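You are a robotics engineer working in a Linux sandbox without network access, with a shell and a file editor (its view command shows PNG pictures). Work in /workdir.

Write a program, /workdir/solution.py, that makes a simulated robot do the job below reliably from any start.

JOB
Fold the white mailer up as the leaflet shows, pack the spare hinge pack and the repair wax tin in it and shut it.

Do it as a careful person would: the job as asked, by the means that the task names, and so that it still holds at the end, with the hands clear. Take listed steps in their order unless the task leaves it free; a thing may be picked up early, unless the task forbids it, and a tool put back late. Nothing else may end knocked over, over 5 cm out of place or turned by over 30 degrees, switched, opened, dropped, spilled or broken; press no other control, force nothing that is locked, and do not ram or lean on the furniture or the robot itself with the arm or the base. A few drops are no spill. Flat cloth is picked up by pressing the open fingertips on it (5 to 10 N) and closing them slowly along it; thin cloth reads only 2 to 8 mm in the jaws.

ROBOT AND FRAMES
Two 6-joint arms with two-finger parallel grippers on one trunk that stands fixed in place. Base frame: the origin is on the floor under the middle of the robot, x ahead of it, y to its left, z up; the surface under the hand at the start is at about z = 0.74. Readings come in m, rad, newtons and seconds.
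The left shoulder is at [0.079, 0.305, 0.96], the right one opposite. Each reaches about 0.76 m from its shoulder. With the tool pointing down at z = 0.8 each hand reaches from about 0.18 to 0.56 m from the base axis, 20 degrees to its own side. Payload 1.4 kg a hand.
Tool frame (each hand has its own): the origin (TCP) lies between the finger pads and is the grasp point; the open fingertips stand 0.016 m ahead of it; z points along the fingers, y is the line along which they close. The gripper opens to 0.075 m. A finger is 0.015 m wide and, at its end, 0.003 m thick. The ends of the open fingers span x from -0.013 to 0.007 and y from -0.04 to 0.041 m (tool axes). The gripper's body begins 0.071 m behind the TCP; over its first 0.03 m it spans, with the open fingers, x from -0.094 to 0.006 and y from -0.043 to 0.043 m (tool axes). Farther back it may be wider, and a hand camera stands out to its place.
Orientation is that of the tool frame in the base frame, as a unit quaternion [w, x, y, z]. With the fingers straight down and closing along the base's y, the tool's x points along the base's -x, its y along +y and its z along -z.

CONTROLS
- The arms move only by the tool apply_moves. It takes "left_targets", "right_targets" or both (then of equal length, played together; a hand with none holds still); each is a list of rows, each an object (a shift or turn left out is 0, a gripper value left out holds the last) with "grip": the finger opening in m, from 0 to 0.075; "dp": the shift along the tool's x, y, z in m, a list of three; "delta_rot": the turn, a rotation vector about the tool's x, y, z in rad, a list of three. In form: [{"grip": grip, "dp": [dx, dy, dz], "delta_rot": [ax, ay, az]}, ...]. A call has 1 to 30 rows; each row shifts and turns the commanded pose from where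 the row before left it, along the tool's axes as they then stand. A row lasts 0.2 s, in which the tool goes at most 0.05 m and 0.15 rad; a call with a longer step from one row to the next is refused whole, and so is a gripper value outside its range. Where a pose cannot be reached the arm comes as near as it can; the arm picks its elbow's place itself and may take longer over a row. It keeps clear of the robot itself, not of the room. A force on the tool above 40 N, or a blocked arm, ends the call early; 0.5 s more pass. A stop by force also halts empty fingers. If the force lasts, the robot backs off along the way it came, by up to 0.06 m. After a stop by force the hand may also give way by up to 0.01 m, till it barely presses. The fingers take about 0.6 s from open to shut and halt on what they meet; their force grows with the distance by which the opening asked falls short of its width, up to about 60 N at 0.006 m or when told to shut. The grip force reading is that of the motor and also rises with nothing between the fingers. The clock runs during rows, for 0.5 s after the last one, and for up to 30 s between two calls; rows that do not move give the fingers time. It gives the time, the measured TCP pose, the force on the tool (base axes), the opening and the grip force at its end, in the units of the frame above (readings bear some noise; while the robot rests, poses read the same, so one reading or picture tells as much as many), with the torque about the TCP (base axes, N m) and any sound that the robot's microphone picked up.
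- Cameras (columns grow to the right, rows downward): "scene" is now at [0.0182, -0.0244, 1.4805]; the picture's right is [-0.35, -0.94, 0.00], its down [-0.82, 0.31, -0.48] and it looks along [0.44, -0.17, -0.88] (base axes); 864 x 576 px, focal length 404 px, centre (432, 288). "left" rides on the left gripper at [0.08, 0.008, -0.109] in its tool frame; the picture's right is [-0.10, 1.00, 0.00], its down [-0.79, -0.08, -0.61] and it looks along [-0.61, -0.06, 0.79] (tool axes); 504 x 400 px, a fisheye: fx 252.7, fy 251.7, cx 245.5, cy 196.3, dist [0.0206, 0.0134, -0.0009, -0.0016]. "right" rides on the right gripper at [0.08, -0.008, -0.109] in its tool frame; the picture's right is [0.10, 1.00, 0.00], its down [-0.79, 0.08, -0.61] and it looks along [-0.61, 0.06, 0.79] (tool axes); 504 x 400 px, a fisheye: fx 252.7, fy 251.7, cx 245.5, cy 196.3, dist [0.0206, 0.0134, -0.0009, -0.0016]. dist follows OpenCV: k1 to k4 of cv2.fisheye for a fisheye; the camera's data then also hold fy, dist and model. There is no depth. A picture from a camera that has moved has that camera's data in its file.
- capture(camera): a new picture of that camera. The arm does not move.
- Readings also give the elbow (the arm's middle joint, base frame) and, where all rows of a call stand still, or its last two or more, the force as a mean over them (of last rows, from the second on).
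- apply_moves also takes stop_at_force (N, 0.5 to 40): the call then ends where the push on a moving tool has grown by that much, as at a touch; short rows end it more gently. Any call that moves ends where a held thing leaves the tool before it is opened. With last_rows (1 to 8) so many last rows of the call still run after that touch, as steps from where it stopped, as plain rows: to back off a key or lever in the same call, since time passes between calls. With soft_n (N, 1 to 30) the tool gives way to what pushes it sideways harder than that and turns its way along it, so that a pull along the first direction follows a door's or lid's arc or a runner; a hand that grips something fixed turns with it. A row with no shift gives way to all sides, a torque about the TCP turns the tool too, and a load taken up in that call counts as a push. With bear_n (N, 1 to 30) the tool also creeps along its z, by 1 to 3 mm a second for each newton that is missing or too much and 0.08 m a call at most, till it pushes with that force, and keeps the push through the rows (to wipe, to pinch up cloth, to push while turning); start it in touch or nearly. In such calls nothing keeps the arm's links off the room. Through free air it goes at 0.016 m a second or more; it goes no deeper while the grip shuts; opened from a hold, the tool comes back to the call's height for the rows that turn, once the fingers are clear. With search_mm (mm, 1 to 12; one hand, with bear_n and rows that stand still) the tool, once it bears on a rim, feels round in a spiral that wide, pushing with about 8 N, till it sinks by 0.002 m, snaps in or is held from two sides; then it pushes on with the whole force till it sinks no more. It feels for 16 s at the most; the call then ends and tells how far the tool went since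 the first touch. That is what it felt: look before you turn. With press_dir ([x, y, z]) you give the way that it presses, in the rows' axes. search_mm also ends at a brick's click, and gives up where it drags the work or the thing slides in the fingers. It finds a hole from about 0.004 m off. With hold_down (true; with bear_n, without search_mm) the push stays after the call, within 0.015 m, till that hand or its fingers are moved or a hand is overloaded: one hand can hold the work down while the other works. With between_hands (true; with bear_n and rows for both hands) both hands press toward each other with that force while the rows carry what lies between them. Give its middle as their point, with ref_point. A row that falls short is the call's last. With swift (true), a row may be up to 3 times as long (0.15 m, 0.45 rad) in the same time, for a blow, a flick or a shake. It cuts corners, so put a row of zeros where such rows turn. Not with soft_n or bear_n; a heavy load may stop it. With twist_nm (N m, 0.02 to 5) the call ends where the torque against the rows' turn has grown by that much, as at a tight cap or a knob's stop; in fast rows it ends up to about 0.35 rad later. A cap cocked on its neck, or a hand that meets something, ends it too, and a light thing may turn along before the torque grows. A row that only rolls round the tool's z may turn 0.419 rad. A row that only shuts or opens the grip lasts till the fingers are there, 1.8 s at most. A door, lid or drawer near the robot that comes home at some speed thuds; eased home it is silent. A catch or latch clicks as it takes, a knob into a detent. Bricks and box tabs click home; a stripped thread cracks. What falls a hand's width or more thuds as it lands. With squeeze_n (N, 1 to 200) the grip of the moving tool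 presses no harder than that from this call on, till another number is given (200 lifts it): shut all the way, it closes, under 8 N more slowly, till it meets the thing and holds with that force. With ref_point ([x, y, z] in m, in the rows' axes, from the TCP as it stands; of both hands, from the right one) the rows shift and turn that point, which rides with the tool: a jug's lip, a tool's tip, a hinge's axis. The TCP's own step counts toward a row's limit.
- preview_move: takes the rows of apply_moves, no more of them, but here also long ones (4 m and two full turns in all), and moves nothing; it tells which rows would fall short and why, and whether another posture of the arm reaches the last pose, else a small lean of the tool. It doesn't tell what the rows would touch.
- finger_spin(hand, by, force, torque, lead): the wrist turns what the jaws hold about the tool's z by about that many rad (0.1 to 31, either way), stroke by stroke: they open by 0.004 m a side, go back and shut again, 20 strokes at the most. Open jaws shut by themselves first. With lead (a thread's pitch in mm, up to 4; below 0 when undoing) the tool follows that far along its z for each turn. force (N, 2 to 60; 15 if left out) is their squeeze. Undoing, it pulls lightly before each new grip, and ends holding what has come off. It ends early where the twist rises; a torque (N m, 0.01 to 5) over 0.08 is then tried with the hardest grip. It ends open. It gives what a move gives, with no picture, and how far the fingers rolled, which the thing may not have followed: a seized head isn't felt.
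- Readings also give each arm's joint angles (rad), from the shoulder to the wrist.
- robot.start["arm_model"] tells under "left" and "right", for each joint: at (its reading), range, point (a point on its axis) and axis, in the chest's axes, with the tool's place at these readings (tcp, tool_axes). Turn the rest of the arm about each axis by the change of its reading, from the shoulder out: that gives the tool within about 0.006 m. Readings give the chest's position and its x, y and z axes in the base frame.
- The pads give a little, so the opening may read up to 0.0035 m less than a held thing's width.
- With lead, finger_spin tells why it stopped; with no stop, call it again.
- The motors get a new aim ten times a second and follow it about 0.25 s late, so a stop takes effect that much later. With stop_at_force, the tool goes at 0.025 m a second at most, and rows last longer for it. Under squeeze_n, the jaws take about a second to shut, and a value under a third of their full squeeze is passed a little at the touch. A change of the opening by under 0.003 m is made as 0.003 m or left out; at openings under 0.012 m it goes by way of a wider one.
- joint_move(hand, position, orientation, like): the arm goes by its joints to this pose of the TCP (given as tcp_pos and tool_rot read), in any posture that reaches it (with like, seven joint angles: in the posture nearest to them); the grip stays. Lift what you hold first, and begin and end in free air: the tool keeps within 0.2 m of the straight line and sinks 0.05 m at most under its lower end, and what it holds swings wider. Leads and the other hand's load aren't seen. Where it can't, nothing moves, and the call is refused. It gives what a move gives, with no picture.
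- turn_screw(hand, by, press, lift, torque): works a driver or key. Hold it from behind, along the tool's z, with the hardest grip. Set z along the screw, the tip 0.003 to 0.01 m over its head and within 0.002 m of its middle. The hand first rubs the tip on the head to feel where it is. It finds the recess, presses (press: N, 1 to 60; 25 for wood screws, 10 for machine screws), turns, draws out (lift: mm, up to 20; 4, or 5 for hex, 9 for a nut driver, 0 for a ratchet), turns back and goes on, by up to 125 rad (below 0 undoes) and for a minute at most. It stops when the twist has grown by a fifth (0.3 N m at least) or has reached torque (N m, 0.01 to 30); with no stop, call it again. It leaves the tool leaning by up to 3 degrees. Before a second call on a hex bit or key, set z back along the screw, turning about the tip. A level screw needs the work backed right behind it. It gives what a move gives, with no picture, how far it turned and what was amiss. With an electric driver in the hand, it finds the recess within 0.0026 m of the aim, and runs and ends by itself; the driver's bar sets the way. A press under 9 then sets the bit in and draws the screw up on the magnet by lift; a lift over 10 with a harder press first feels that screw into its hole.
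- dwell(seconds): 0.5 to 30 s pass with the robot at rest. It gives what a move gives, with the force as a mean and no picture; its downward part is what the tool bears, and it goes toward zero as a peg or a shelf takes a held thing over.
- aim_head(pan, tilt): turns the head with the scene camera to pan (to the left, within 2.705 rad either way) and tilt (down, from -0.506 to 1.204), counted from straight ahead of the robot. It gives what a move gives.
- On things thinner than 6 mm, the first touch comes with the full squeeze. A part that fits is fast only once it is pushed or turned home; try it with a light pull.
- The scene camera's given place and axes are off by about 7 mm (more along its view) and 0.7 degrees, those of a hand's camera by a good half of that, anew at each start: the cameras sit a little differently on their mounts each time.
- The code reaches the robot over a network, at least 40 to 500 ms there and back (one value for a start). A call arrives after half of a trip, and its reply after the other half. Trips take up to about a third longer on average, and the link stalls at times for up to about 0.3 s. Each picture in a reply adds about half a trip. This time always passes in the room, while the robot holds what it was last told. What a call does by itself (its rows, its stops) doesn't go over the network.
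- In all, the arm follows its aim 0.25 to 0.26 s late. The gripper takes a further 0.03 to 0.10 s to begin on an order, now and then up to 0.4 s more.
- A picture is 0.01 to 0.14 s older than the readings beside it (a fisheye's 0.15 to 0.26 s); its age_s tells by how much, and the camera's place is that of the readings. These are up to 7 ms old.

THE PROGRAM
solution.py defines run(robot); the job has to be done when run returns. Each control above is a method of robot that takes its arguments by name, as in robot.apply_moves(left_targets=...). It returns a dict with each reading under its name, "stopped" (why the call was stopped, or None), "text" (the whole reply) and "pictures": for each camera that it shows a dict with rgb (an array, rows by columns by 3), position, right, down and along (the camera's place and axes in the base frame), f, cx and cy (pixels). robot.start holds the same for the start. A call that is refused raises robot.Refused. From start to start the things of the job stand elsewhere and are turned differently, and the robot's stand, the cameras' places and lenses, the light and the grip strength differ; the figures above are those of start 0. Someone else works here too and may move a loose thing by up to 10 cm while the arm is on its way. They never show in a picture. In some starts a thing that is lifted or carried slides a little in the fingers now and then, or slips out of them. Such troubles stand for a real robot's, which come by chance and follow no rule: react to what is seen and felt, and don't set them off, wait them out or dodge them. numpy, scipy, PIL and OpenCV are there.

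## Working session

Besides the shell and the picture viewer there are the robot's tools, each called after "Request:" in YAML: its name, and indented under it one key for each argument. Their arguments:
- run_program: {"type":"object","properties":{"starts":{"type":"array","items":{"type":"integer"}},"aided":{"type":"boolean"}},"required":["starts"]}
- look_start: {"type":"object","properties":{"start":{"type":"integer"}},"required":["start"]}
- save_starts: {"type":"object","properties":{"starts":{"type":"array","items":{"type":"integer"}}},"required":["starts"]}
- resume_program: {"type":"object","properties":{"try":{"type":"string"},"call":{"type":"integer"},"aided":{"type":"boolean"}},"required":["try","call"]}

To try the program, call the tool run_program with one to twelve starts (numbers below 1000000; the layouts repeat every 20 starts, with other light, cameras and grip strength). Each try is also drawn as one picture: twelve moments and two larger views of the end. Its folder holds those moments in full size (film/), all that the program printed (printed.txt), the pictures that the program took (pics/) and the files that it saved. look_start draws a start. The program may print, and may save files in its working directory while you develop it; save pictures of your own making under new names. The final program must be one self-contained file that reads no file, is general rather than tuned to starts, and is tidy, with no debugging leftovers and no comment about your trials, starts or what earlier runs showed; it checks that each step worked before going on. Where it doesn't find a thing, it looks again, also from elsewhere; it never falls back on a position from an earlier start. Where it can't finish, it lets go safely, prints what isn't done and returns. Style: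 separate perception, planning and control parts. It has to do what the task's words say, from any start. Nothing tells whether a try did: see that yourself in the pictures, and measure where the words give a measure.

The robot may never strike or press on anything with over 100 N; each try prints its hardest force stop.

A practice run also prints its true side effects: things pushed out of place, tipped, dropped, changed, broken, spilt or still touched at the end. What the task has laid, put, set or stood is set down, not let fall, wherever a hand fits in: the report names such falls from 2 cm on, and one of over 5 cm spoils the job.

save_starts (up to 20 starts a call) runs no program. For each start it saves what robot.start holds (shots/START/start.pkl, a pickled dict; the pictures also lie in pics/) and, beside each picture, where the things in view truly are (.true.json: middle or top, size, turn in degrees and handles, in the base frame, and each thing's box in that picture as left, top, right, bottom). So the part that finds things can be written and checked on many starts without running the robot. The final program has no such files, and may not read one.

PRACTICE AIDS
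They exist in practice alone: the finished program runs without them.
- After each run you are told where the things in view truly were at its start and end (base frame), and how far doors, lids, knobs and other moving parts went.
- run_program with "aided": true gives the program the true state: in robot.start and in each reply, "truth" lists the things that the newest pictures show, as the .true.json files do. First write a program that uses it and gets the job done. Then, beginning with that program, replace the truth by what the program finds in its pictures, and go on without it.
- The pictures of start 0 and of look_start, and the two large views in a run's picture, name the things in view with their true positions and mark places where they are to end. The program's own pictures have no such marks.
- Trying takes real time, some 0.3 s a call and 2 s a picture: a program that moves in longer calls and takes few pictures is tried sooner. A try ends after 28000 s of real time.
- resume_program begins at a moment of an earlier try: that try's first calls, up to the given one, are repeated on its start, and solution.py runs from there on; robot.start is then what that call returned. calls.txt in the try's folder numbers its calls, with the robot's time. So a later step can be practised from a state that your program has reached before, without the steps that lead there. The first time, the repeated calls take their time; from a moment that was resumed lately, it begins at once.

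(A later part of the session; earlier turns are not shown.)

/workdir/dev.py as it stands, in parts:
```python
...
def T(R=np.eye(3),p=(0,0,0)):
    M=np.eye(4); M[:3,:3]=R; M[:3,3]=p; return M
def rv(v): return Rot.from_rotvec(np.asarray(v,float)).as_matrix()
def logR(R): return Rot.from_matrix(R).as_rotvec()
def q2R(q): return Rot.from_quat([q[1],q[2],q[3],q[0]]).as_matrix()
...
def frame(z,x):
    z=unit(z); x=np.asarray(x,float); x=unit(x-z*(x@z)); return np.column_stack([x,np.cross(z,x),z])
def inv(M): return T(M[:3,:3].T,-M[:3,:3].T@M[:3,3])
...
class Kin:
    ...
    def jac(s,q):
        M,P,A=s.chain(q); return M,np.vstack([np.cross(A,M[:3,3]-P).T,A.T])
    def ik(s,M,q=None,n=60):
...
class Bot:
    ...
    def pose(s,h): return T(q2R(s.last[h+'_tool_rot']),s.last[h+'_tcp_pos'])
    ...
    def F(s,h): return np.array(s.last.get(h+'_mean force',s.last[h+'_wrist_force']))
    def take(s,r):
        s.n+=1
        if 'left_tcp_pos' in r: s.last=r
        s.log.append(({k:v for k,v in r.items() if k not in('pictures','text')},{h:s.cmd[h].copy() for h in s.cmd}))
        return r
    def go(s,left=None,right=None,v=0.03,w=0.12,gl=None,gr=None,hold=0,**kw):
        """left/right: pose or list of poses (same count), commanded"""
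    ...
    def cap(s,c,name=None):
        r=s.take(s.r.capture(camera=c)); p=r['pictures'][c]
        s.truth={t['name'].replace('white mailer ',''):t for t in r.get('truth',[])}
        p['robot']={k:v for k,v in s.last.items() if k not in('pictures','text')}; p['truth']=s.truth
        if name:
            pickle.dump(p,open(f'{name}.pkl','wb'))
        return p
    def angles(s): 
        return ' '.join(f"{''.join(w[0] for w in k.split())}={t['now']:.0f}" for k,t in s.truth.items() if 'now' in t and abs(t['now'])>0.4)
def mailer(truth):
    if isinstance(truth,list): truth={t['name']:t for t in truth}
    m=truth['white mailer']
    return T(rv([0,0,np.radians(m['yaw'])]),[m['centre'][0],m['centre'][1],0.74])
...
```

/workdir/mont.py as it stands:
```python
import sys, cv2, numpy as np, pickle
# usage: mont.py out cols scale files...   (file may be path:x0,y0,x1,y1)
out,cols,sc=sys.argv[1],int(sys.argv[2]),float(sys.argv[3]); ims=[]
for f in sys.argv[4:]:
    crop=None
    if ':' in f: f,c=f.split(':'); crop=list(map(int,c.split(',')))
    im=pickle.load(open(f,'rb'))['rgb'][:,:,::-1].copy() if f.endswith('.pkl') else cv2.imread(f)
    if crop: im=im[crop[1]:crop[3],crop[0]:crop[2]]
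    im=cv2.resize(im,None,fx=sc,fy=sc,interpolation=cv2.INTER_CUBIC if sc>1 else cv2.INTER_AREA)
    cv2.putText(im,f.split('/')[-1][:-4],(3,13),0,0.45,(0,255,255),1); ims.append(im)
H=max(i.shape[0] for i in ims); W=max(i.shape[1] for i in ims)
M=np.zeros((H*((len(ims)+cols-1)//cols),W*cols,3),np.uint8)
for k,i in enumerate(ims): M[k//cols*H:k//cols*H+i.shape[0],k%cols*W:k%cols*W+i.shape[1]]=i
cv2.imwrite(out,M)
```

View /workdir/tmp/a.png

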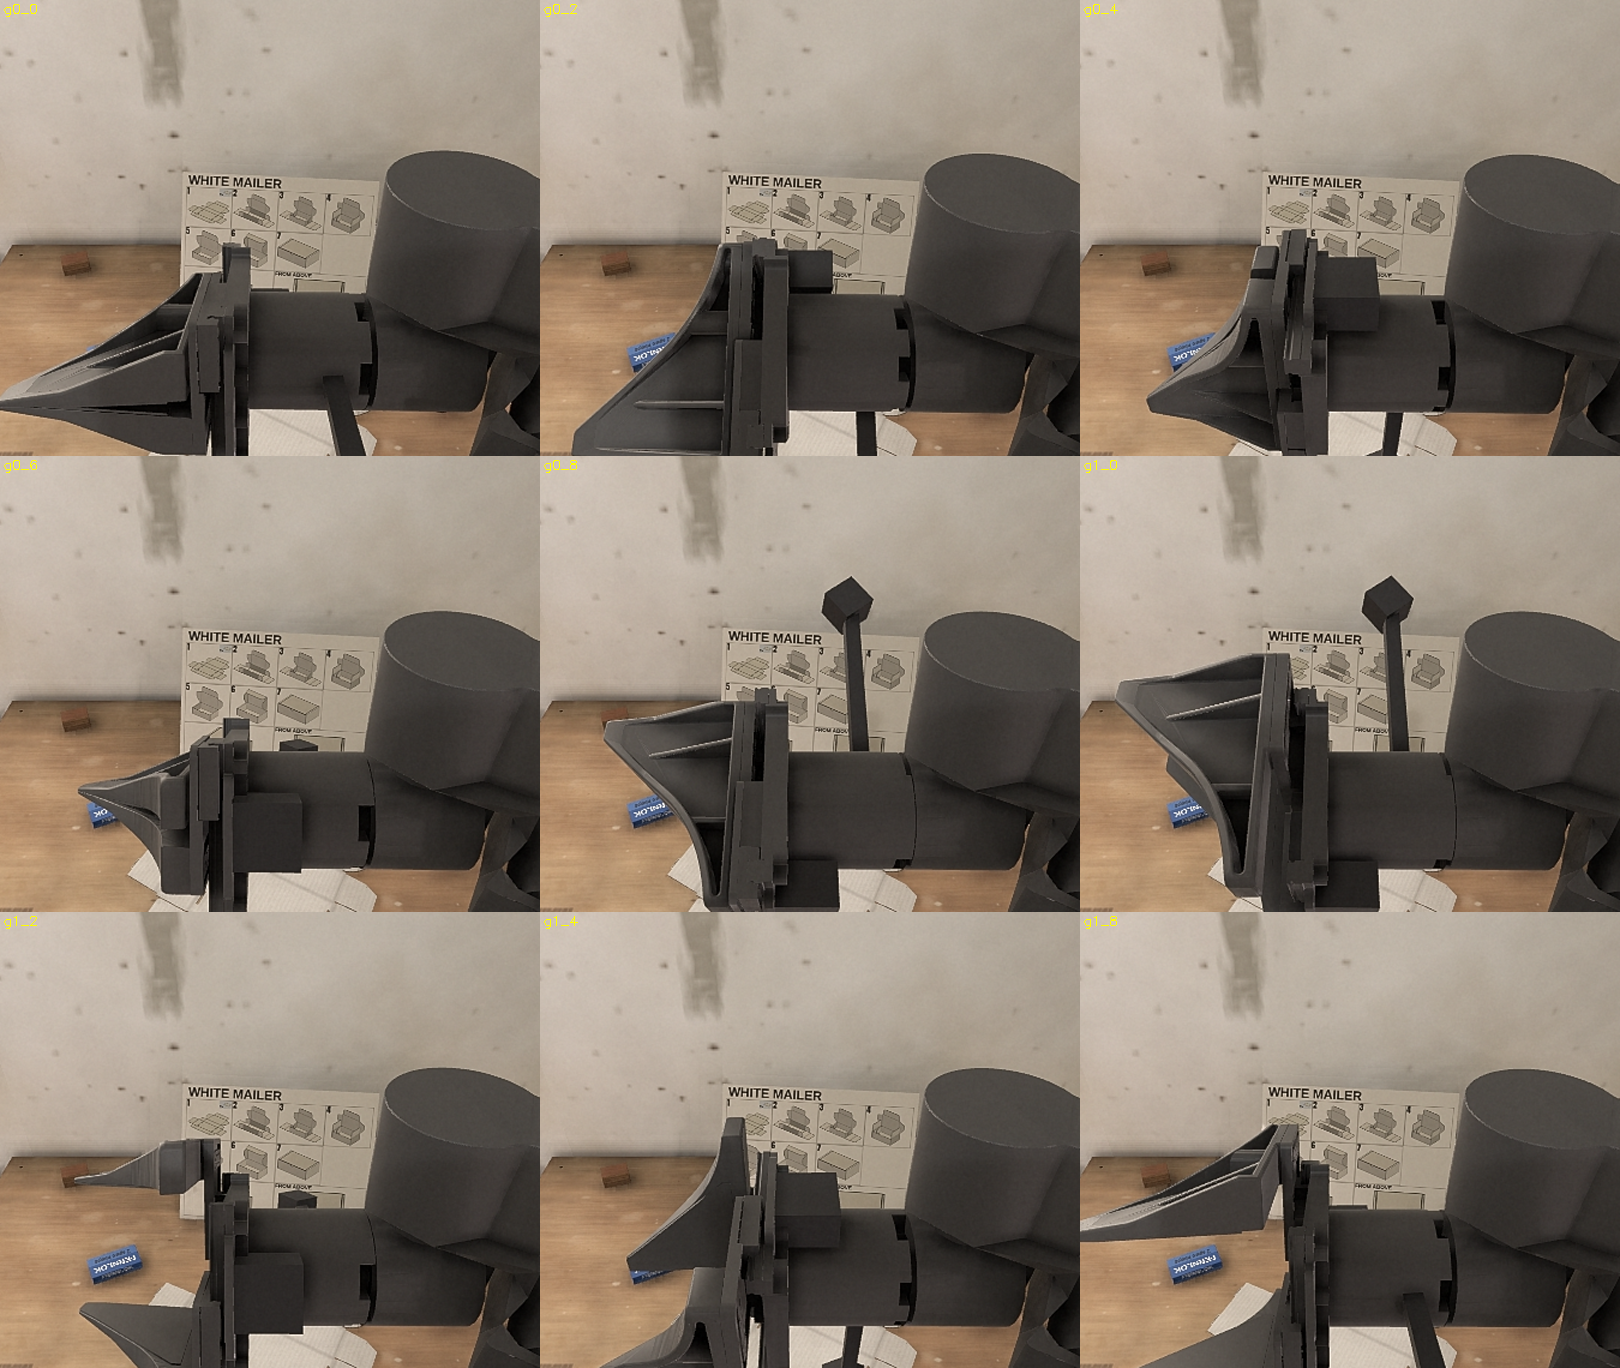

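```bash
cd /workdir; cat > tmp/t.py <<'E'
import sys; sys.path.insert(0,'/workdir')
from dev import *
from scipy.optimize import least_squares
log=pickle.load(open('runs/004_start6/log.pkl','rb'))
def Rx(a): return rv([a,0,0])
def Ry(a): return rv([0,a,0])
def Rz(a): return rv([0,0,a])
def fk(q,side,P):
    s=1 if side=='right' else -1
    M=T(Rz(s*q[0]),[P[0],-s*P[1],P[2]])@T(Ry(q[1]),[P[3],0,0])@T(Ry(q[2]-np.pi/2),[0,0,P[4]])@T(Ry(q[3]-np.pi/2),[P[5],0,P[6]])@T(Rx(-s*(q[4]-np.pi/2)),[P[11],0,-P[7]])@T(Rz(-s*q[5]))@T(np.diag([-1,1,-1.]),[-P[8],P[10],-P[9]])
    return M
D=[(h,np.array(r[h+'_joint angles'])[J],np.array(r[h+'_tcp_pos']),q2R(r[h+'_tool_rot']),c[h],r) for r,c in log if 'left_tcp_pos' in r for h in ('left','right')]
P0=np.array([0.06,0.3,0.96,0.02,0.264,0.245,0.06,0.074,0.044,0.166,0,0])
def res(P): return np.concatenate([fk(q,h,P)[:3,3]-p for h,q,p,R,c,r in D])
print(np.abs(res(P0)).max(), max(np.linalg.norm(logR(fk(q,h,P0)[:3,:3]@R.T)) for h,q,p,R,c,r in D))
s=least_squares(res,P0); print(s.x*1000,np.abs(s.fun).max(),s.fun.std())
am=pickle.load(open('shots/6/start.pkl','rb'))['arm_model']
for hh in ('right','left'):
    k=Kin(am[hh]); X=[];Y=[];prev=None
    for h,q,p,R,c,r in D:
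        if h!=hh or h+'_mean force' not in r: continue
        qc=k.ik(c,q)[0]; qm=k.ik(T(R,p),q)[0]
        if prev is not None and np.abs(qc-prev).min()>0.05:
            tau=k.jac(q)[1].T@np.r_[r[h+'_mean force'],r[h+'_ft_torque']]
            print(h[0],np.round((qc-qm)*1000*np.sign(qc-prev)).astype(int),np.sign(qc-prev).astype(int),np.round(tau*np.sign(qc-prev),2))
        prev=qc
E
python3 tmp/t.py
cat >> dev.py <<'E'
def project(cam,P,pose=None):
    if pose is None: pose=campose(cam)
    X=(np.asarray(P)-pose[:3,3])@pose[:3,:3]
    if cam.get('model')=='fisheye':
        r=np.hypot(X[...,0],X[...,1])+1e-12; t=np.arctan2(r,X[...,2]); k=cam['dist']; t2=t*t
        d=t*(1+t2*(k[0]+t2*(k[1]+t2*(k[2]+t2*k[3]))))/r
        return np.stack([cam['cx']+cam['f']*d*X[...,0],cam['cy']+cam['fy']*d*X[...,1]],-1)
    return np.stack([cam['cx']+cam['f']*X[...,0]/X[...,2],cam['cy']+cam['f']*X[...,1]/X[...,2]],-1)
def campose(cam):
    U,_,V=np.linalg.svd(np.column_stack([cam['right'],cam['down'],cam['along']])); return T(U@V,cam['position'])
def tf(M,P): return np.asarray(P)@M[:3,:3].T+M[:3,3]
def rectify(cam,B,x0,x1,y0,y1,res,pose=None,z=0.003):
    xs=np.arange(x0,x1,res); ys=np.arange(y1,y0,-res); X,Y=np.meshgrid(xs,ys)
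    uv=project(cam,tf(B,np.stack([X,Y,np.full_like(X,z)],-1)),pose).astype(np.float32)
    return cv2.remap(cam['rgb'],uv[...,0],uv[...,1],cv2.INTER_CUBIC)
E
python3 - <<'E'
import sys; sys.path.insert(0,'/workdir')
from dev import *
c=pickle.load(open('/workdir/runs/003_start11/s0.pkl','rb')); B=mailer(c['truth'])
im=rectify(c,B,-0.27,0.27,-0.15,0.34,0.0005)
cv2.imwrite('/workdir/tmp/a.png',im[:,:,::-1])
E
```

```text
0.0010252194824915684 0.0037028568130600117
[ 60.2085 299.8379 960.102   19.3704 264.1609 246.1487  59.8193  73.2662  43.9428 166.3985  -0.0952  -0.5209] 0.0009552537437922393 0.0002680559880504785
r [ 7 16 20 26 18 17] [-1  1 -1  1  1 -1] [ 0.4   0.56 -1.63  1.08 -0.1  -0.31]
r [ 1 26  7 19 30 11] [-1  1  1 -1  1 -1] [-0.36 -1.06 -0.9   0.34 -0.04  0.06]
r [ 9 28 -6 13 24 23] [ 1  1  1 -1  1  1] [-0.31 -0.83 -0.62  0.14  0.04 -0.04]
r [ 1 32 47  5 19 16] [ 1  1 -1 -1  1  1] [-0.53  0.68 -1.58 -1.23  0.11 -0.28]
r [ 2 32  7 20 17 17] [-1 -1  1 -1 -1 -1] [-0.7  -0.02 -1.23  0.73  0.38  0.12]
r [ 5 27  7 33 21 16] [ 1 -1  1  1 -1  1] [-0.21  0.26 -1.43 -1.15 -0.15 -0.25]
l [ 6 22  9 27 23 16] [ 1 -1  1 -1  1 -1] [-0.26  0.14 -1.28  0.83  0.08  0.01]
l [ 7 31 35 28 16 14] [-1  1 -1  1 -1 -1] [-0.18  0.86 -1.84  1.23  0.07 -0.27]
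l [ 2 27  6 24 17 20] [-1  1  1 -1 -1  1] [-0.06 -0.82 -0.61  0.12  0.06 -0.03]
l [ 6 21 13 16 16 10] [-1  1 -1  1  1 -1] [-0.6   0.85 -1.9   1.35 -0.23 -0.12]
l [ 8 26 10 25 19 16] [ 1  1  1 -1  1 -1] [-0.11 -0.85 -0.68  0.19  0.03 -0.04]
l [ 6 24 13 24 13 17] [ 1 -1  1  1  1  1] [-0.38  0.37 -1.47 -1.14  0.07  0.06]
```

View /workdir/tmp/a.png

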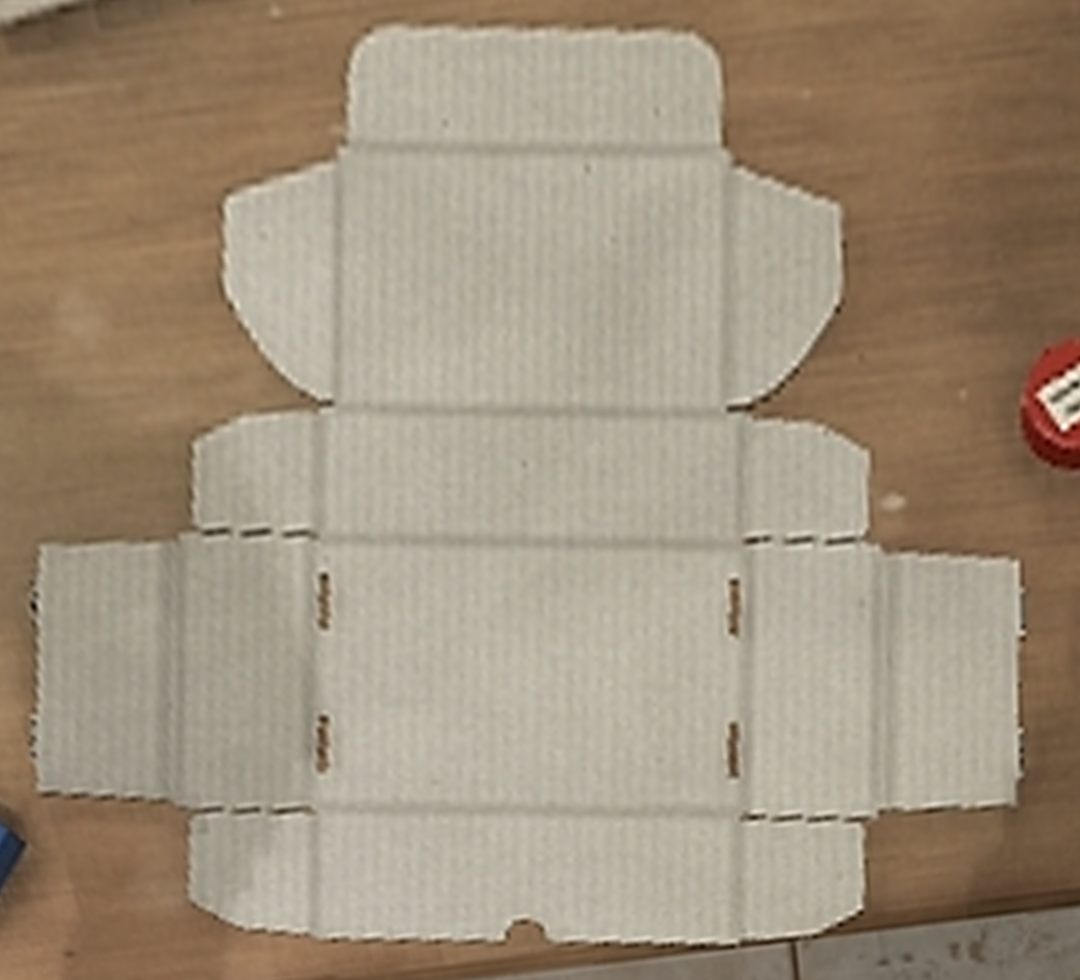

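```bash
cd /workdir
cat >> dev.py <<'E'
def Rx(a): return rv([a,0,0])
def Ry(a): return rv([0,a,0])
def Rz(a): return rv([0,0,a])
LIM=np.array([[-2.58,3.0],[-1.536,2.059],[0.035,3.054],[-1.536,1.536],[0.035,3.107],[-2.059,2.059]])
def aik(h,M):
    """analytic IK -> (q, margin rad); margin<0 unreachable"""
    s=1 if h=='right' else -1
    R=M[:3,:3]@np.diag([-1,1,-1.]); W=M[:3,3]+R@[0.044,0,0.166]-[0.06,-s*0.3,0.96]
    az=np.arctan2(W[1],W[0]); A=Rz(-az)@R
    b=-np.arcsin(np.clip(A[1,2],-1,1)); a=np.arctan2(A[0,2],A[2,2]); c=np.arctan2(A[1,0],A[1,1])
    r=np.hypot(W[0],W[1])-0.02+0.074*np.sin(a); z=W[2]+0.074*np.cos(a)
    L1,L2=0.264,np.hypot(0.245,0.06); d=np.hypot(r,z); ce=(d*d-L1*L1-L2*L2)/(2*L1*L2)
    if abs(ce)>1: return np.zeros(6),-(abs(ce)-1)-0.01
    e=np.arccos(ce); q2=np.arctan2(r,z)-np.arctan2(L2*np.sin(e),L1+L2*np.cos(e)); q3=e+np.arctan2(0.06,0.245)
    q4=a-q2-q3+np.pi
    q=np.array([s*az,q2,q3,q4,np.pi/2-s*b,-s*c])
    return q,min((q-LIM[:,0]).min(),(LIM[:,1]-q).min(),e-0.15)
def tool(B,tip,z,x,off=(0,0,0.016)):
    """pose with tool point off at mailer-frame tip (mm); z,x directions in the mailer frame"""
    R=frame(z,x); return B@T(R,np.array(tip)/1000-R@np.array(off))
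def tipof(b,h,B,off=(0,0,0.016)): return np.round(tf(inv(B)@b.pose(h),off)*1000,1)
E
cat > tmp/t.py <<'E'
import sys; sys.path.insert(0,'/workdir')
from dev import *
log=pickle.load(open('runs/004_start6/log.pkl','rb'))
r=log[-1][0]
for h in ('left','right'): print(aik(h,T(q2R(r[h+'_tool_rot']),r[h+'_tcp_pos'])),r[h+'_joint angles'])
B=T(Rz(np.radians(-97)),[0.395,0.06,0.74])
print(aik('left',tool(B,[-30,0,3],[0.3,0.1,-1],[-0.5,-1,0])))
for t in (0,0.4,0.8,1.1):
  for tip in ([255,0,0],[108,0,140]):
    print(t,tip,aik('right',tool(B,tip,[-np.sin(t),0,-np.cos(t)],[0,-1,0])))
E
python3 tmp/t.py
cat > solution.py <<'E'
import sys; sys.path.insert(0,'/workdir')
from dev import *
def run(robot):
    b=Bot(robot); B=mailer(robot.start['truth'])
    b.take(robot.aim_head(pan=0,tilt=1.1))
    L=lambda x,y,z: tool(B,[x,y,z],[0.4,0.1,-1],[-0.5,-1,0])
    t=0.5
    Rr=lambda x,y,z: tool(B,[x,y,z],[-np.sin(t),0,-np.cos(t)],[0,-1,0])
    def st(tag,cap=True):
        if cap: b.cap('scene')
        m=b.truth['white mailer'] if cap else None
        print(b.n,tag,'L',tipof(b,'left',B),np.round(b.F('left'),1),'R',tipof(b,'right',B),np.round(B[:3,:3].T@b.F('right'),1),b.angles() if cap else '',(m['centre'],m['yaw']) if cap else '')
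    b.go(left=L(-20,0,60),right=Rr(275,0,60),gl=0,gr=0,hold=2); st('above')
    for z in (20,10,5,0,-5,-10,-15,-20):
        b.go(left=L(-20,0,z),right=Rr(275,0,max(z,-10)),hold=2); st(z,False)
    for x in range(270,220,-5):
        b.go(right=Rr(x,0,-6),hold=2); st(x,x<245)
    b.cap('right')
    for z in range(-2,50,4):
        b.go(right=Rr(225-z*0.3,0,z),hold=2); st(z)
    b.cap('right')
    print(' '*3000)
E
```

```text
(array([-0.0708,  0.3138,  1.37  ,  0.9091,  1.7303,  0.9533]), np.float64(0.6269006951919756)) [-0.072, 0.314, 0.0, 1.368, 0.911, 1.73, 0.955]
(array([ 0.4587,  0.2552,  1.5413,  0.5687,  1.9158, -1.0528]), np.float64(0.9673117983934234)) [0.459, 0.255, 0.0, 1.539, 0.571, 1.916, -1.052]
(array([ 0.4551,  0.7291,  1.7615,  0.4608,  1.3293, -0.0837]), np.float64(1.0752292230667018))
0 [255, 0, 0] (array([0.2842, 0.6497, 1.9237, 0.5682, 1.5708, 0.4064]), np.float64(0.9677789555674878))
0 [108, 0, 140] (array([0.5951, 0.7019, 1.2107, 1.229 , 1.5708, 0.7173]), np.float64(0.3070332656856385))
0.4 [255, 0, 0] (array([0.0918, 0.6165, 2.0723, 0.3633, 1.1804, 0.2317]), np.float64(0.9816900770357977))
0.4 [108, 0, 140] (array([0.4606, 0.4753, 1.6377, 0.8   , 1.2396, 0.6212]), np.float64(0.7360306364470537))
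0.8 [255, 0, 0] (array([-0.0844,  0.7375,  2.0914,  0.2738,  0.7715,  0.0542]), np.float64(0.7365320959343005))
0.8 [108, 0, 140] (array([0.3252, 0.3971, 1.951 , 0.3745, 0.8675, 0.603 ]), np.float64(0.83245131233058))
1.1 [255, 0, 0] (array([-0.1794,  0.9115,  2.0068,  0.3352,  0.474 , -0.1256]), np.float64(0.43900280467301556))
1.1 [108, 0, 140] (array([ 0.245 ,  0.4412,  2.1403, -0.0542,  0.5885,  0.7033]), np.float64(0.5534584325275309))
```

Request:
run_program:
  starts: [11]
  aided: true

```text
start 11: the program ran to its end; ended at 57 s after 53 calls; force stops 0; side effects: spares box is still touched; picture: runs/005_start11/film.png
truly, at the start (base frame, m): white mailer middle [0.395, 0.06, 0.741], turned -97.0 degrees; spare hinge pack middle [0.352, 0.373, 0.75], turned -128.0 degrees; white mailer inside top [0.399, 0.06, 0.743], turned -97.0 degrees; repair wax tin middle [0.491, -0.223, 0.749], turned -63.0 degrees; white mailer left front ear middle [0.315, 0.207, 0.741], turned to -0.0 degrees (shut 90.0, open 0.0); white mailer front wall middle [0.297, 0.073, 0.741], turned to 0.0 degrees (shut 90.0, open 0.0); white mailer left outer wall middle [0.413, 0.2, 0.741], turned to 0.0 degrees (shut 90.0, open 0.0); white mailer left wall top middle [0.418, 0.236, 0.741], turned to 0.0 degrees (shut 90.0, open 0.0); white mailer left inner wall middle [0.422, 0.271, 0.741], turned to 0.0 degrees (shut 90.0, open 0.0); white mailer left back ear middle [0.509, 0.181, 0.741], turned to 0.0 degrees (shut 90.0, open 0.0); white mailer right front ear middle [0.28, -0.061, 0.741], turned to -0.0 degrees (shut 90.0, open 0.0); white mailer back wall middle [0.493, 0.048, 0.741], turned to -0.0 degrees (shut 90.0, open 0.0); white mailer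 right outer wall middle [0.376, -0.079, 0.741], turned to 0.0 degrees (shut 90.0, open 0.0); white mailer right inner wall middle [0.367, -0.15, 0.741], turned to 0.0 degrees (shut 90.0, open 0.0); white mailer right wall top middle [0.372, -0.115, 0.741], turned to 0.0 degrees (shut 90.0, open 0.0); white mailer right back ear middle [0.474, -0.086, 0.741], turned to 0.0 degrees (shut 90.0, open 0.0)
truly, at the end (base frame, m): white mailer middle [0.395, 0.06, 0.741], turned -97.0 degrees; spare hinge pack middle [0.352, 0.373, 0.75], turned -128.0 degrees; white mailer inside top [0.399, 0.06, 0.743], turned -97.0 degrees; repair wax tin middle [0.491, -0.223, 0.749], turned -63.0 degrees; white mailer right inner wall middle [0.367, -0.15, 0.742], turned to 0.0 degrees (shut 90.0, open 0.0); white mailer right wall top middle [0.372, -0.115, 0.742], turned to -0.0 degrees (shut 90.0, open 0.0); white mailer right outer wall middle [0.376, -0.079, 0.742], turned to 0.0 degrees (shut 90.0, open 0.0); white mailer back wall middle [0.493, 0.048, 0.741], turned to 0.0 degrees (shut 90.0, open 0.0); white mailer front wall middle [0.297, 0.073, 0.741], turned to 0.0 degrees (shut 90.0, open 0.0); white mailer left outer wall middle [0.413, 0.2, 0.741], turned to 0.0 degrees (shut 90.0, open 0.0); white mailer right front ear middle [0.28, -0.061, 0.741], turned to 0.0 degrees (shut 90.0, open 0.0); white mailer right back ear middle [0.474, -0.086, 0.741], turned to 0.0 degrees (shut 90.0, open 0.0); white mailer left back ear middle [0.509, 0.181, 0.741], turned to 0.0 degrees (shut 90.0, open 0.0); white mailer left front ear middle [0.315, 0.207, 0.741], turned to 0.0 degrees (shut 90.0, open 0.0); white mailer left wall top middle [0.418, 0.236, 0.741], turned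 to -0.0 degrees (shut 90.0, open 0.0); white mailer left inner wall middle [0.422, 0.271, 0.741], turned to -0.0 degrees (shut 90.0, open 0.0)
truly, parts that move: white mailer left front ear turns from 90 (shut) to 0 (open) degrees: -0 at the start, -0 to -0 on the way, 0 at the end; white mailer front wall turns from 90 (shut) to 0 (open) degrees: 0 at the start, 0 to 0 on the way, 0 at the end; white mailer left outer wall turns from 90 (shut) to 0 (open) degrees: 0 at the start, 0 to 0 on the way, 0 at the end; white mailer left wall top turns from 90 (shut) to 0 (open) degrees: 0 at the start, 0 to 0 on the way, -0 at the end; white mailer left inner wall turns from 90 (shut) to 0 (open) degrees: 0 at the start, 0 to 0 on the way, -0 at the end; white mailer left back ear turns from 90 (shut) to 0 (open) degrees: 0 at the start, 0 to 0 on the way, 0 at the end; white mailer right front ear turns from 90 (shut) to 0 (open) degrees: -0 at the start, -0 to -0 on the way, 0 at the end; white mailer back wall turns from 90 (shut) to 0 (open) degrees: -0 at the start, -0 to -0 on the way, 0 at the end
```

```bash
cd /workdir; cat > last.sh <<'E'
ls -d /workdir/runs/*/ | sort | tail -${1:-1} | sed 's,/$,,'
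E
chmod +x last.sh; cat $(./last.sh)/printed.txt | tr -s ' '
```

```text
3 above L [-22.9 -11.2 62.1] [-3.7 0.7 0.7] R [280.5 5.8 66.3] [0.5 0.4 1.7] ([0.395, 0.06, 0.741], -97.0)
4 20 L [-18.3 2.7 29.9] [-0.1 -0.5 1.4] R [279.8 5.4 25.3] [0.5 0.7 1.7] 
5 10 L [-18.6 4.4 20.4] [ 0.1 -0.8 1.7] R [279.6 6.7 16.3] [0.4 0.5 2.1] 
6 5 L [-18.3 5.2 16.2] [ 0.1 -0.4 1.8] R [279.3 7. 11.3] [0.3 0. 2.6] 
7 0 L [-18.4 5.5 11.7] [ 0.2 -0.6 1.8] R [279.8 7.2 7. ] [0.1 0.7 1.9] 
8 -5 L [-18.9 5.2 6.1] [ 0.2 -0.3 2.2] R [279.3 7.6 1.2] [0.6 0.5 2. ] 
9 -10 L [-18.8 4.8 0.9] [-0. -0.1 2.2] R [279.2 7.1 -2.6] [2. 0.6 4.7] 
10 -15 L [-18.8 4.8 0.6] [-1. 0.7 5. ] R [279.2 7.1 -2.7] [2.6 0.9 5.9] 
11 -20 L [-18.5 4.7 0.4] [-1.3 1.4 7.5] R [279.2 7.1 -2.7] [2.3 1.1 5.4] 
12 270 L [-18.6 4.6 0.4] [-1. 1.8 7.8] R [276.6 6.9 -2.3] [2.6 1.5 2.7] 
13 265 L [-18.4 4.5 0.4] [-1.1 1.8 8.6] R [268.9 5.3 -2.3] [0.5 0.3 1.9] 
14 260 L [-18.3 4.4 0.4] [-1.1 1.6 8.5] R [263.6 5.4 -2.3] [0.5 0.6 1.8] 
15 255 L [-18.2 4.5 0.4] [-1. 1.5 8.8] R [258. 4.5 -2. ] [0.4 0.1 1. ] 
16 250 L [-18. 4.3 0.5] [-1.4 1.9 9.1] R [252.6 3.5 -1.7] [0.8 0.3 1.3] 
17 245 L [-17.9 4.3 0.4] [-1.1 2.1 9.3] R [248.4 3.5 -1.6] [ 0.7 -0. 1.7] 
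19 240 L [-17.9 4.3 0.4] [-1.3 1.9 9.2] R [244. 3. -1.6] [ 0.8 -0.4 1.8] ([0.395, 0.06, 0.741], -97.0)
21 235 L [-17.9 4.4 0.3] [-1.6 1.9 9.5] R [241.9 2.1 -1.5] [ 2.6 -0.8 1.5] ([0.395, 0.06, 0.741], -97.0)
23 230 L [-17.9 4.5 0.3] [-1.6 1.8 8.7] R [241.3 1.9 -2.3] [ 5.4 -0.9 4.7] ([0.395, 0.06, 0.741], -97.0)
25 225 L [-17.8 4.4 0.3] [-1.2 2.4 9.2] R [240.7 1.9 -2.4] [ 8.9 -1.5 7.7] ([0.395, 0.06, 0.741], -97.0)
28 -2 L [-17.8 4.4 0.2] [-1.2 2. 9.6] R [240.8 2. -2.2] [ 8.2 -0.8 6.5] ([0.395, 0.06, 0.741], -97.0)
30 2 L [-17.7 4.5 0.2] [-1.7 2.4 9.6] R [240.7 2. -1.8] [8.2 1. 4.9] ([0.395, 0.06, 0.741], -97.0)
32 6 L [-17.6 4.4 0.2] [-1.3 2.3 9.5] R [240.7 2.1 -1.5] [7.6 1.1 2.7] ([0.395, 0.06, 0.741], -97.0)
34 10 L [-17.5 4.4 0.2] [-1.6 2. 10.1] R [240.6 2.1 -1.4] [7.2 1.1 1.2] ([0.395, 0.06, 0.741], -97.0)
36 14 L [-17.5 4.4 0.2] [-1.5 2.4 10. ] R [240.7 2. -1.3] [ 6.5 1.7 -0.6] ([0.395, 0.06, 0.741], -97.0)
38 18 L [-17.5 4.4 0.2] [-1.3 2. 9.7] R [240.9 -7.3 -0.3] [ 5.4 1.3 -2.3] ([0.395, 0.06, 0.741], -97.0)
40 22 L [-17.4 4.3 0.3] [-1.1 2.2 9.9] R [225.9 -11.2 8.8] [ 0.9 0.3 -2. ] ([0.395, 0.06, 0.741], -97.0)
42 26 L [-17.4 4.3 0.2] [-1.2 1.8 9.5] R [224.9 -9.3 11.7] [ 0.6 -0.3 -2.5] ([0.395, 0.06, 0.741], -97.0)
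44 30 L [-17.4 4.3 0.2] [-1.4 2.1 9.4] R [223.9 -8.1 14.8] [ 0.8 -0.4 -2.7] ([0.395, 0.06, 0.741], -97.0)
46 34 L [-17.3 4.3 0.2] [-1.5 2.3 9.9] R [221.8 -7.5 18.2] [ 0.8 -0.2 -2.7] ([0.395, 0.06, 0.741], -97.0)
48 38 L [-17.3 4.3 0.2] [-1.2 1.8 9.6] R [220.9 -8.1 22.9] [ 1.1 -0.2 -2.8] ([0.395, 0.06, 0.741], -97.0)
50 42 L [-17.3 4.3 0.2] [-1.4 1.9 9.5] R [219.5 -8.1 27.3] [ 1. 0.1 -3. ] ([0.395, 0.06, 0.741], -97.0)
52 46 L [-17.3 4.3 0.2] [-1.3 2.1 9.9] R [218.3 -8.3 31.8] [ 0.5 -0.3 -2.8] ([0.395, 0.06, 0.741], -97.0)
 
```

```bash
cd /workdir; R=$(./last.sh); ls $R/pics/*right.png; python3 mont.py tmp/a.png 2 1.5 $(ls $R/pics/*right.png | tail -2) $R/film/08*.png:200,150,704,550 $R/film/11*.png:200,150,704,550; python3 -c "
import cv2,glob
print(cv2.imread(glob.glob('$R/film/08*')[0]).shape)"
```

```text
/workdir/runs/005_start11/pics/000_right.png
/workdir/runs/005_start11/pics/029_right.png
/workdir/runs/005_start11/pics/056_right.png
(400, 640, 3)[ WARN:0@0.023] global loadsave.cpp:275 findDecoder imread_('/workdir/runs/005_start11/film/08*.png'): can't open/read file: check file path/integrity
Traceback (most recent call last):
  File "/workdir/mont.py", line 8, in <module>
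    if crop: im=im[crop[1]:crop[3],crop[0]:crop[2]]
                ~~^^^^^^^^^^^^^^^^^^^^^^^^^^^^^^^^^
TypeError: 'NoneType' object is not subscriptable
```

View /workdir/tmp/a.png

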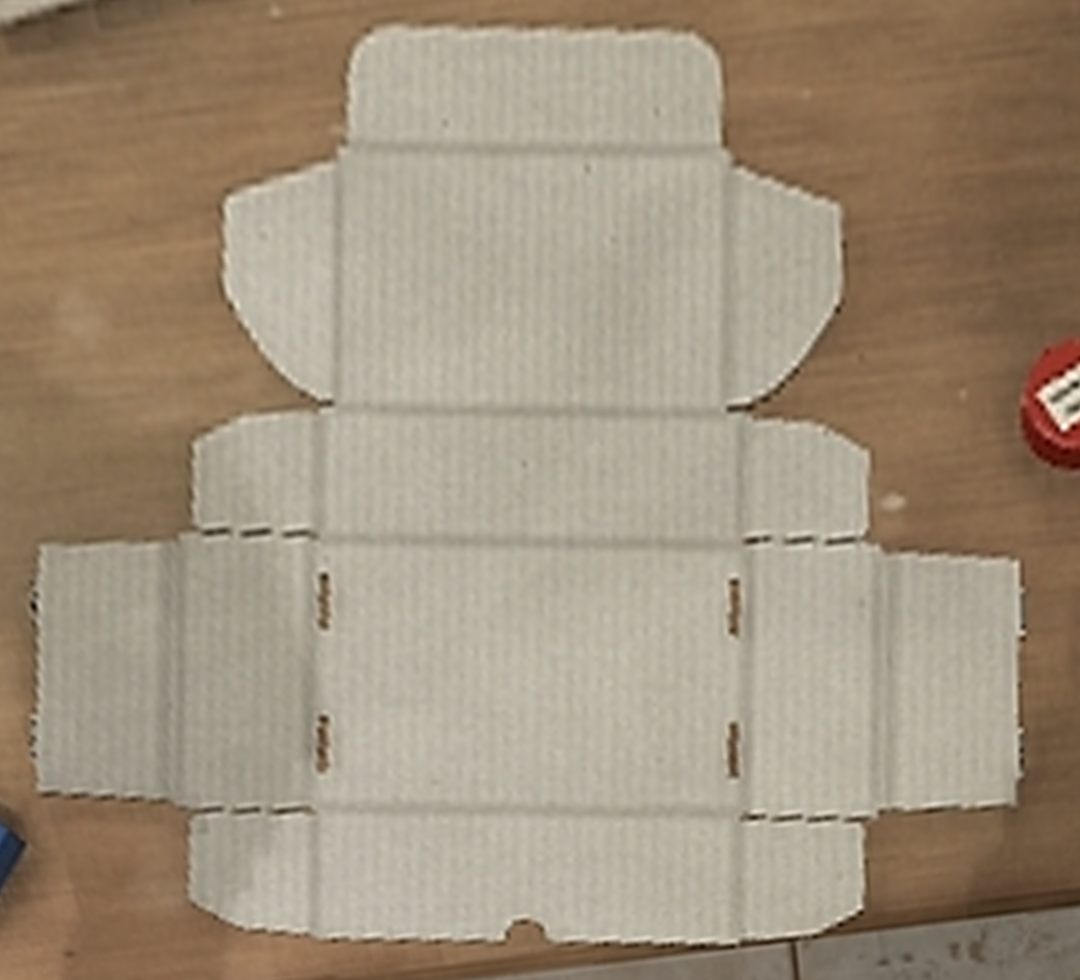

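```bash
cd /workdir; R=$(./last.sh); rm -f tmp/a.png; python3 mont.py tmp/a.png 2 1 $(ls $R/pics/*right.png | tail -2) $(ls $R/film/11*.png) $(ls $R/pics/*scene.png | tail -1):150,50,790,450
```

```text
(no output)
```

View /workdir/tmp/a.png

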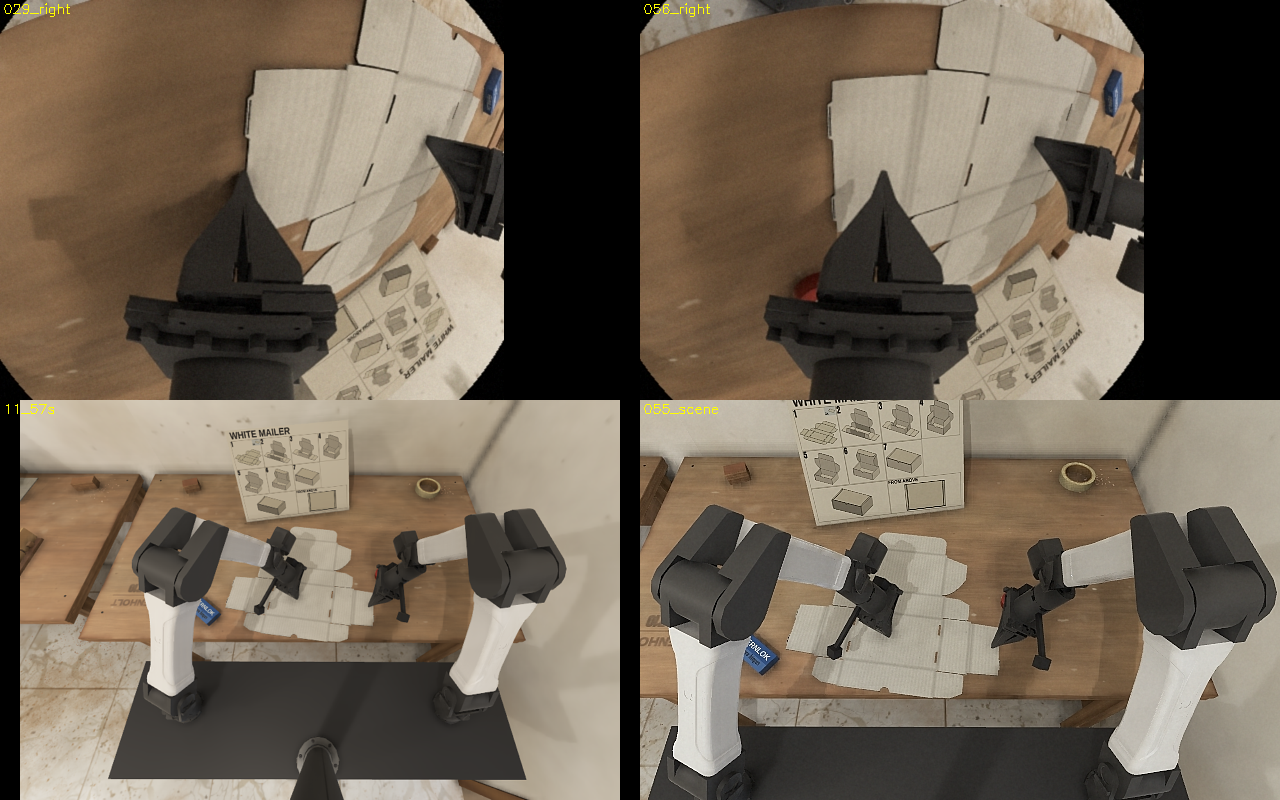

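```bash
cd /workdir; cat > solution.py <<'E'
import sys; sys.path.insert(0,'/workdir')
from dev import *
def run(robot):
    b=Bot(robot); B=mailer(robot.start['truth'])
    b.take(robot.aim_head(pan=0,tilt=1.1))
    L=lambda x,y,z: tool(B,[x,y,z],[0.4,0.1,-1],[-0.5,-1,0])
    def st(tag,cap=True):
        if cap: b.cap('scene')
        m=b.truth['white mailer'] if cap else None
        print(b.n,tag,'L',tipof(b,'left',B),'R',tipof(b,'right',B,off),np.round(B[:3,:3].T@b.F('right'),1),b.angles() if cap else '',(m['centre'],m['yaw']) if cap else '')
    first=True
    for t,g,push in [(0.15,0.075,15),(0.3,0.075,15),(0.5,0.075,15),(0.8,0.075,15),(1.1,0.075,15),(0.0,0,15),(-0.2,0,15),(0.3,0.075,25)]:
        R=frame([-np.sin(t),0,-np.cos(t)],[0,-1,0]); sg=np.sign(R[0,1])
        off=(0,sg*g/2,0.016)
        Rr=lambda x,y,z: tool(B,[x,y,z],[-np.sin(t),0,-np.cos(t)],[0,-1,0],off)
        print('---',t,g,push)
        if first:
            b.go(left=L(-20,0,60),right=Rr(275,0,60),gl=0,gr=g,hold=2); b.go(left=L(-20,0,-25)); first=False
        b.go(right=[Rr(265,0,50),Rr(265,0,-10)],gr=g,hold=2); st('down',False)
        b.go(right=Rr(242-push,0,-6),v=0.005,hold=2); st('in',False)
        for z in (10,20,30,45):
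            b.go(right=Rr(242-push,0,z),v=0.004,hold=2); st(z,z>15)
        b.cap('right')
        b.go(right=Rr(275,0,50))
    print(' '*3000)
E
```

```text
(no output)
```

Request:
run_program:
  starts: [11]
  aided: true

```text
start 11: the program ran to its end; ended at 132 s after 91 calls; force stops 0; side effects: spares box is still touched; picture: runs/006_start11/film.png
truly, at the start (base frame, m): white mailer middle [0.395, 0.06, 0.741], turned -97.0 degrees; spare hinge pack middle [0.352, 0.373, 0.75], turned -128.0 degrees; white mailer inside top [0.399, 0.06, 0.743], turned -97.0 degrees; repair wax tin middle [0.491, -0.223, 0.749], turned -63.0 degrees; white mailer left front ear middle [0.315, 0.207, 0.741], turned to -0.0 degrees (shut 90.0, open 0.0); white mailer front wall middle [0.297, 0.073, 0.741], turned to 0.0 degrees (shut 90.0, open 0.0); white mailer left outer wall middle [0.413, 0.2, 0.741], turned to 0.0 degrees (shut 90.0, open 0.0); white mailer left wall top middle [0.418, 0.236, 0.741], turned to 0.0 degrees (shut 90.0, open 0.0); white mailer left inner wall middle [0.422, 0.271, 0.741], turned to 0.0 degrees (shut 90.0, open 0.0); white mailer left back ear middle [0.509, 0.181, 0.741], turned to 0.0 degrees (shut 90.0, open 0.0); white mailer right front ear middle [0.28, -0.061, 0.741], turned to -0.0 degrees (shut 90.0, open 0.0); white mailer back wall middle [0.493, 0.048, 0.741], turned to -0.0 degrees (shut 90.0, open 0.0); white mailer right outer wall middle [0.376, -0.079, 0.741], turned to 0.0 degrees (shut 90.0, open 0.0); white mailer right inner wall middle [0.367, -0.15, 0.741], turned to 0.0 degrees (shut 90.0, open 0.0); white mailer right wall top middle [0.372, -0.115, 0.741], turned to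 0.0 degrees (shut 90.0, open 0.0); white mailer right back ear middle [0.474, -0.086, 0.741], turned to 0.0 degrees (shut 90.0, open 0.0)
truly, at the end (base frame, m): white mailer middle [0.395, 0.06, 0.741], turned -98.0 degrees; spare hinge pack middle [0.352, 0.373, 0.75], turned -128.0 degrees; white mailer inside top [0.399, 0.059, 0.743], turned -98.0 degrees; repair wax tin middle [0.491, -0.223, 0.749], turned -63.0 degrees; white mailer right inner wall middle [0.368, -0.151, 0.742], turned to 0.3 degrees (shut 90.0, open 0.0); white mailer right wall top middle [0.372, -0.116, 0.742], turned to 0.1 degrees (shut 90.0, open 0.0); white mailer front wall middle [0.297, 0.073, 0.742], turned to 0.0 degrees (shut 90.0, open 0.0); white mailer back wall middle [0.494, 0.047, 0.741], turned to -0.0 degrees (shut 90.0, open 0.0); white mailer left outer wall middle [0.414, 0.199, 0.742], turned to 0.0 degrees (shut 90.0, open 0.0); white mailer right outer wall middle [0.377, -0.08, 0.742], turned to 0.1 degrees (shut 90.0, open 0.0); white mailer left front ear middle [0.316, 0.206, 0.742], turned to 0.0 degrees (shut 90.0, open 0.0); white mailer left back ear middle [0.51, 0.181, 0.741], turned to 0.0 degrees (shut 90.0, open 0.0); white mailer right back ear middle [0.475, -0.087, 0.742], turned to 0.0 degrees (shut 90.0, open 0.0); white mailer left wall top middle [0.418, 0.235, 0.742], turned to -0.0 degrees (shut 90.0, open 0.0); white mailer right front ear middle [0.281, -0.061, 0.742], turned to 0.0 degrees (shut 90.0, open 0.0); white mailer left inner wall middle [0.423, 0.27, 0.742], turned to 0.0 degrees (shut 90.0, open 0.0)
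truly, parts that move: white mailer left front ear turns from 90 (shut) to 0 (open) degrees: -0 at the start, -0 to -0 on the way, 0 at the end; white mailer front wall turns from 90 (shut) to 0 (open) degrees: 0 at the start, 0 to 0 on the way, 0 at the end; white mailer left outer wall turns from 90 (shut) to 0 (open) degrees: 0 at the start, 0 to 0 on the way, 0 at the end; white mailer left wall top turns from 90 (shut) to 0 (open) degrees: 0 at the start, 0 to 0 on the way, -0 at the end; white mailer left inner wall turns from 90 (shut) to 0 (open) degrees: 0 at the start, 0 to 0 on the way, 0 at the end; white mailer left back ear turns from 90 (shut) to 0 (open) degrees: 0 at the start, 0 to 0 on the way, 0 at the end; white mailer right front ear turns from 90 (shut) to 0 (open) degrees: -0 at the start, -0 to -0 on the way, 0 at the end; white mailer back wall turns from 90 (shut) to 0 (open) degrees: -0 at the start, -0 to -0 on the way, -0 at the end
```

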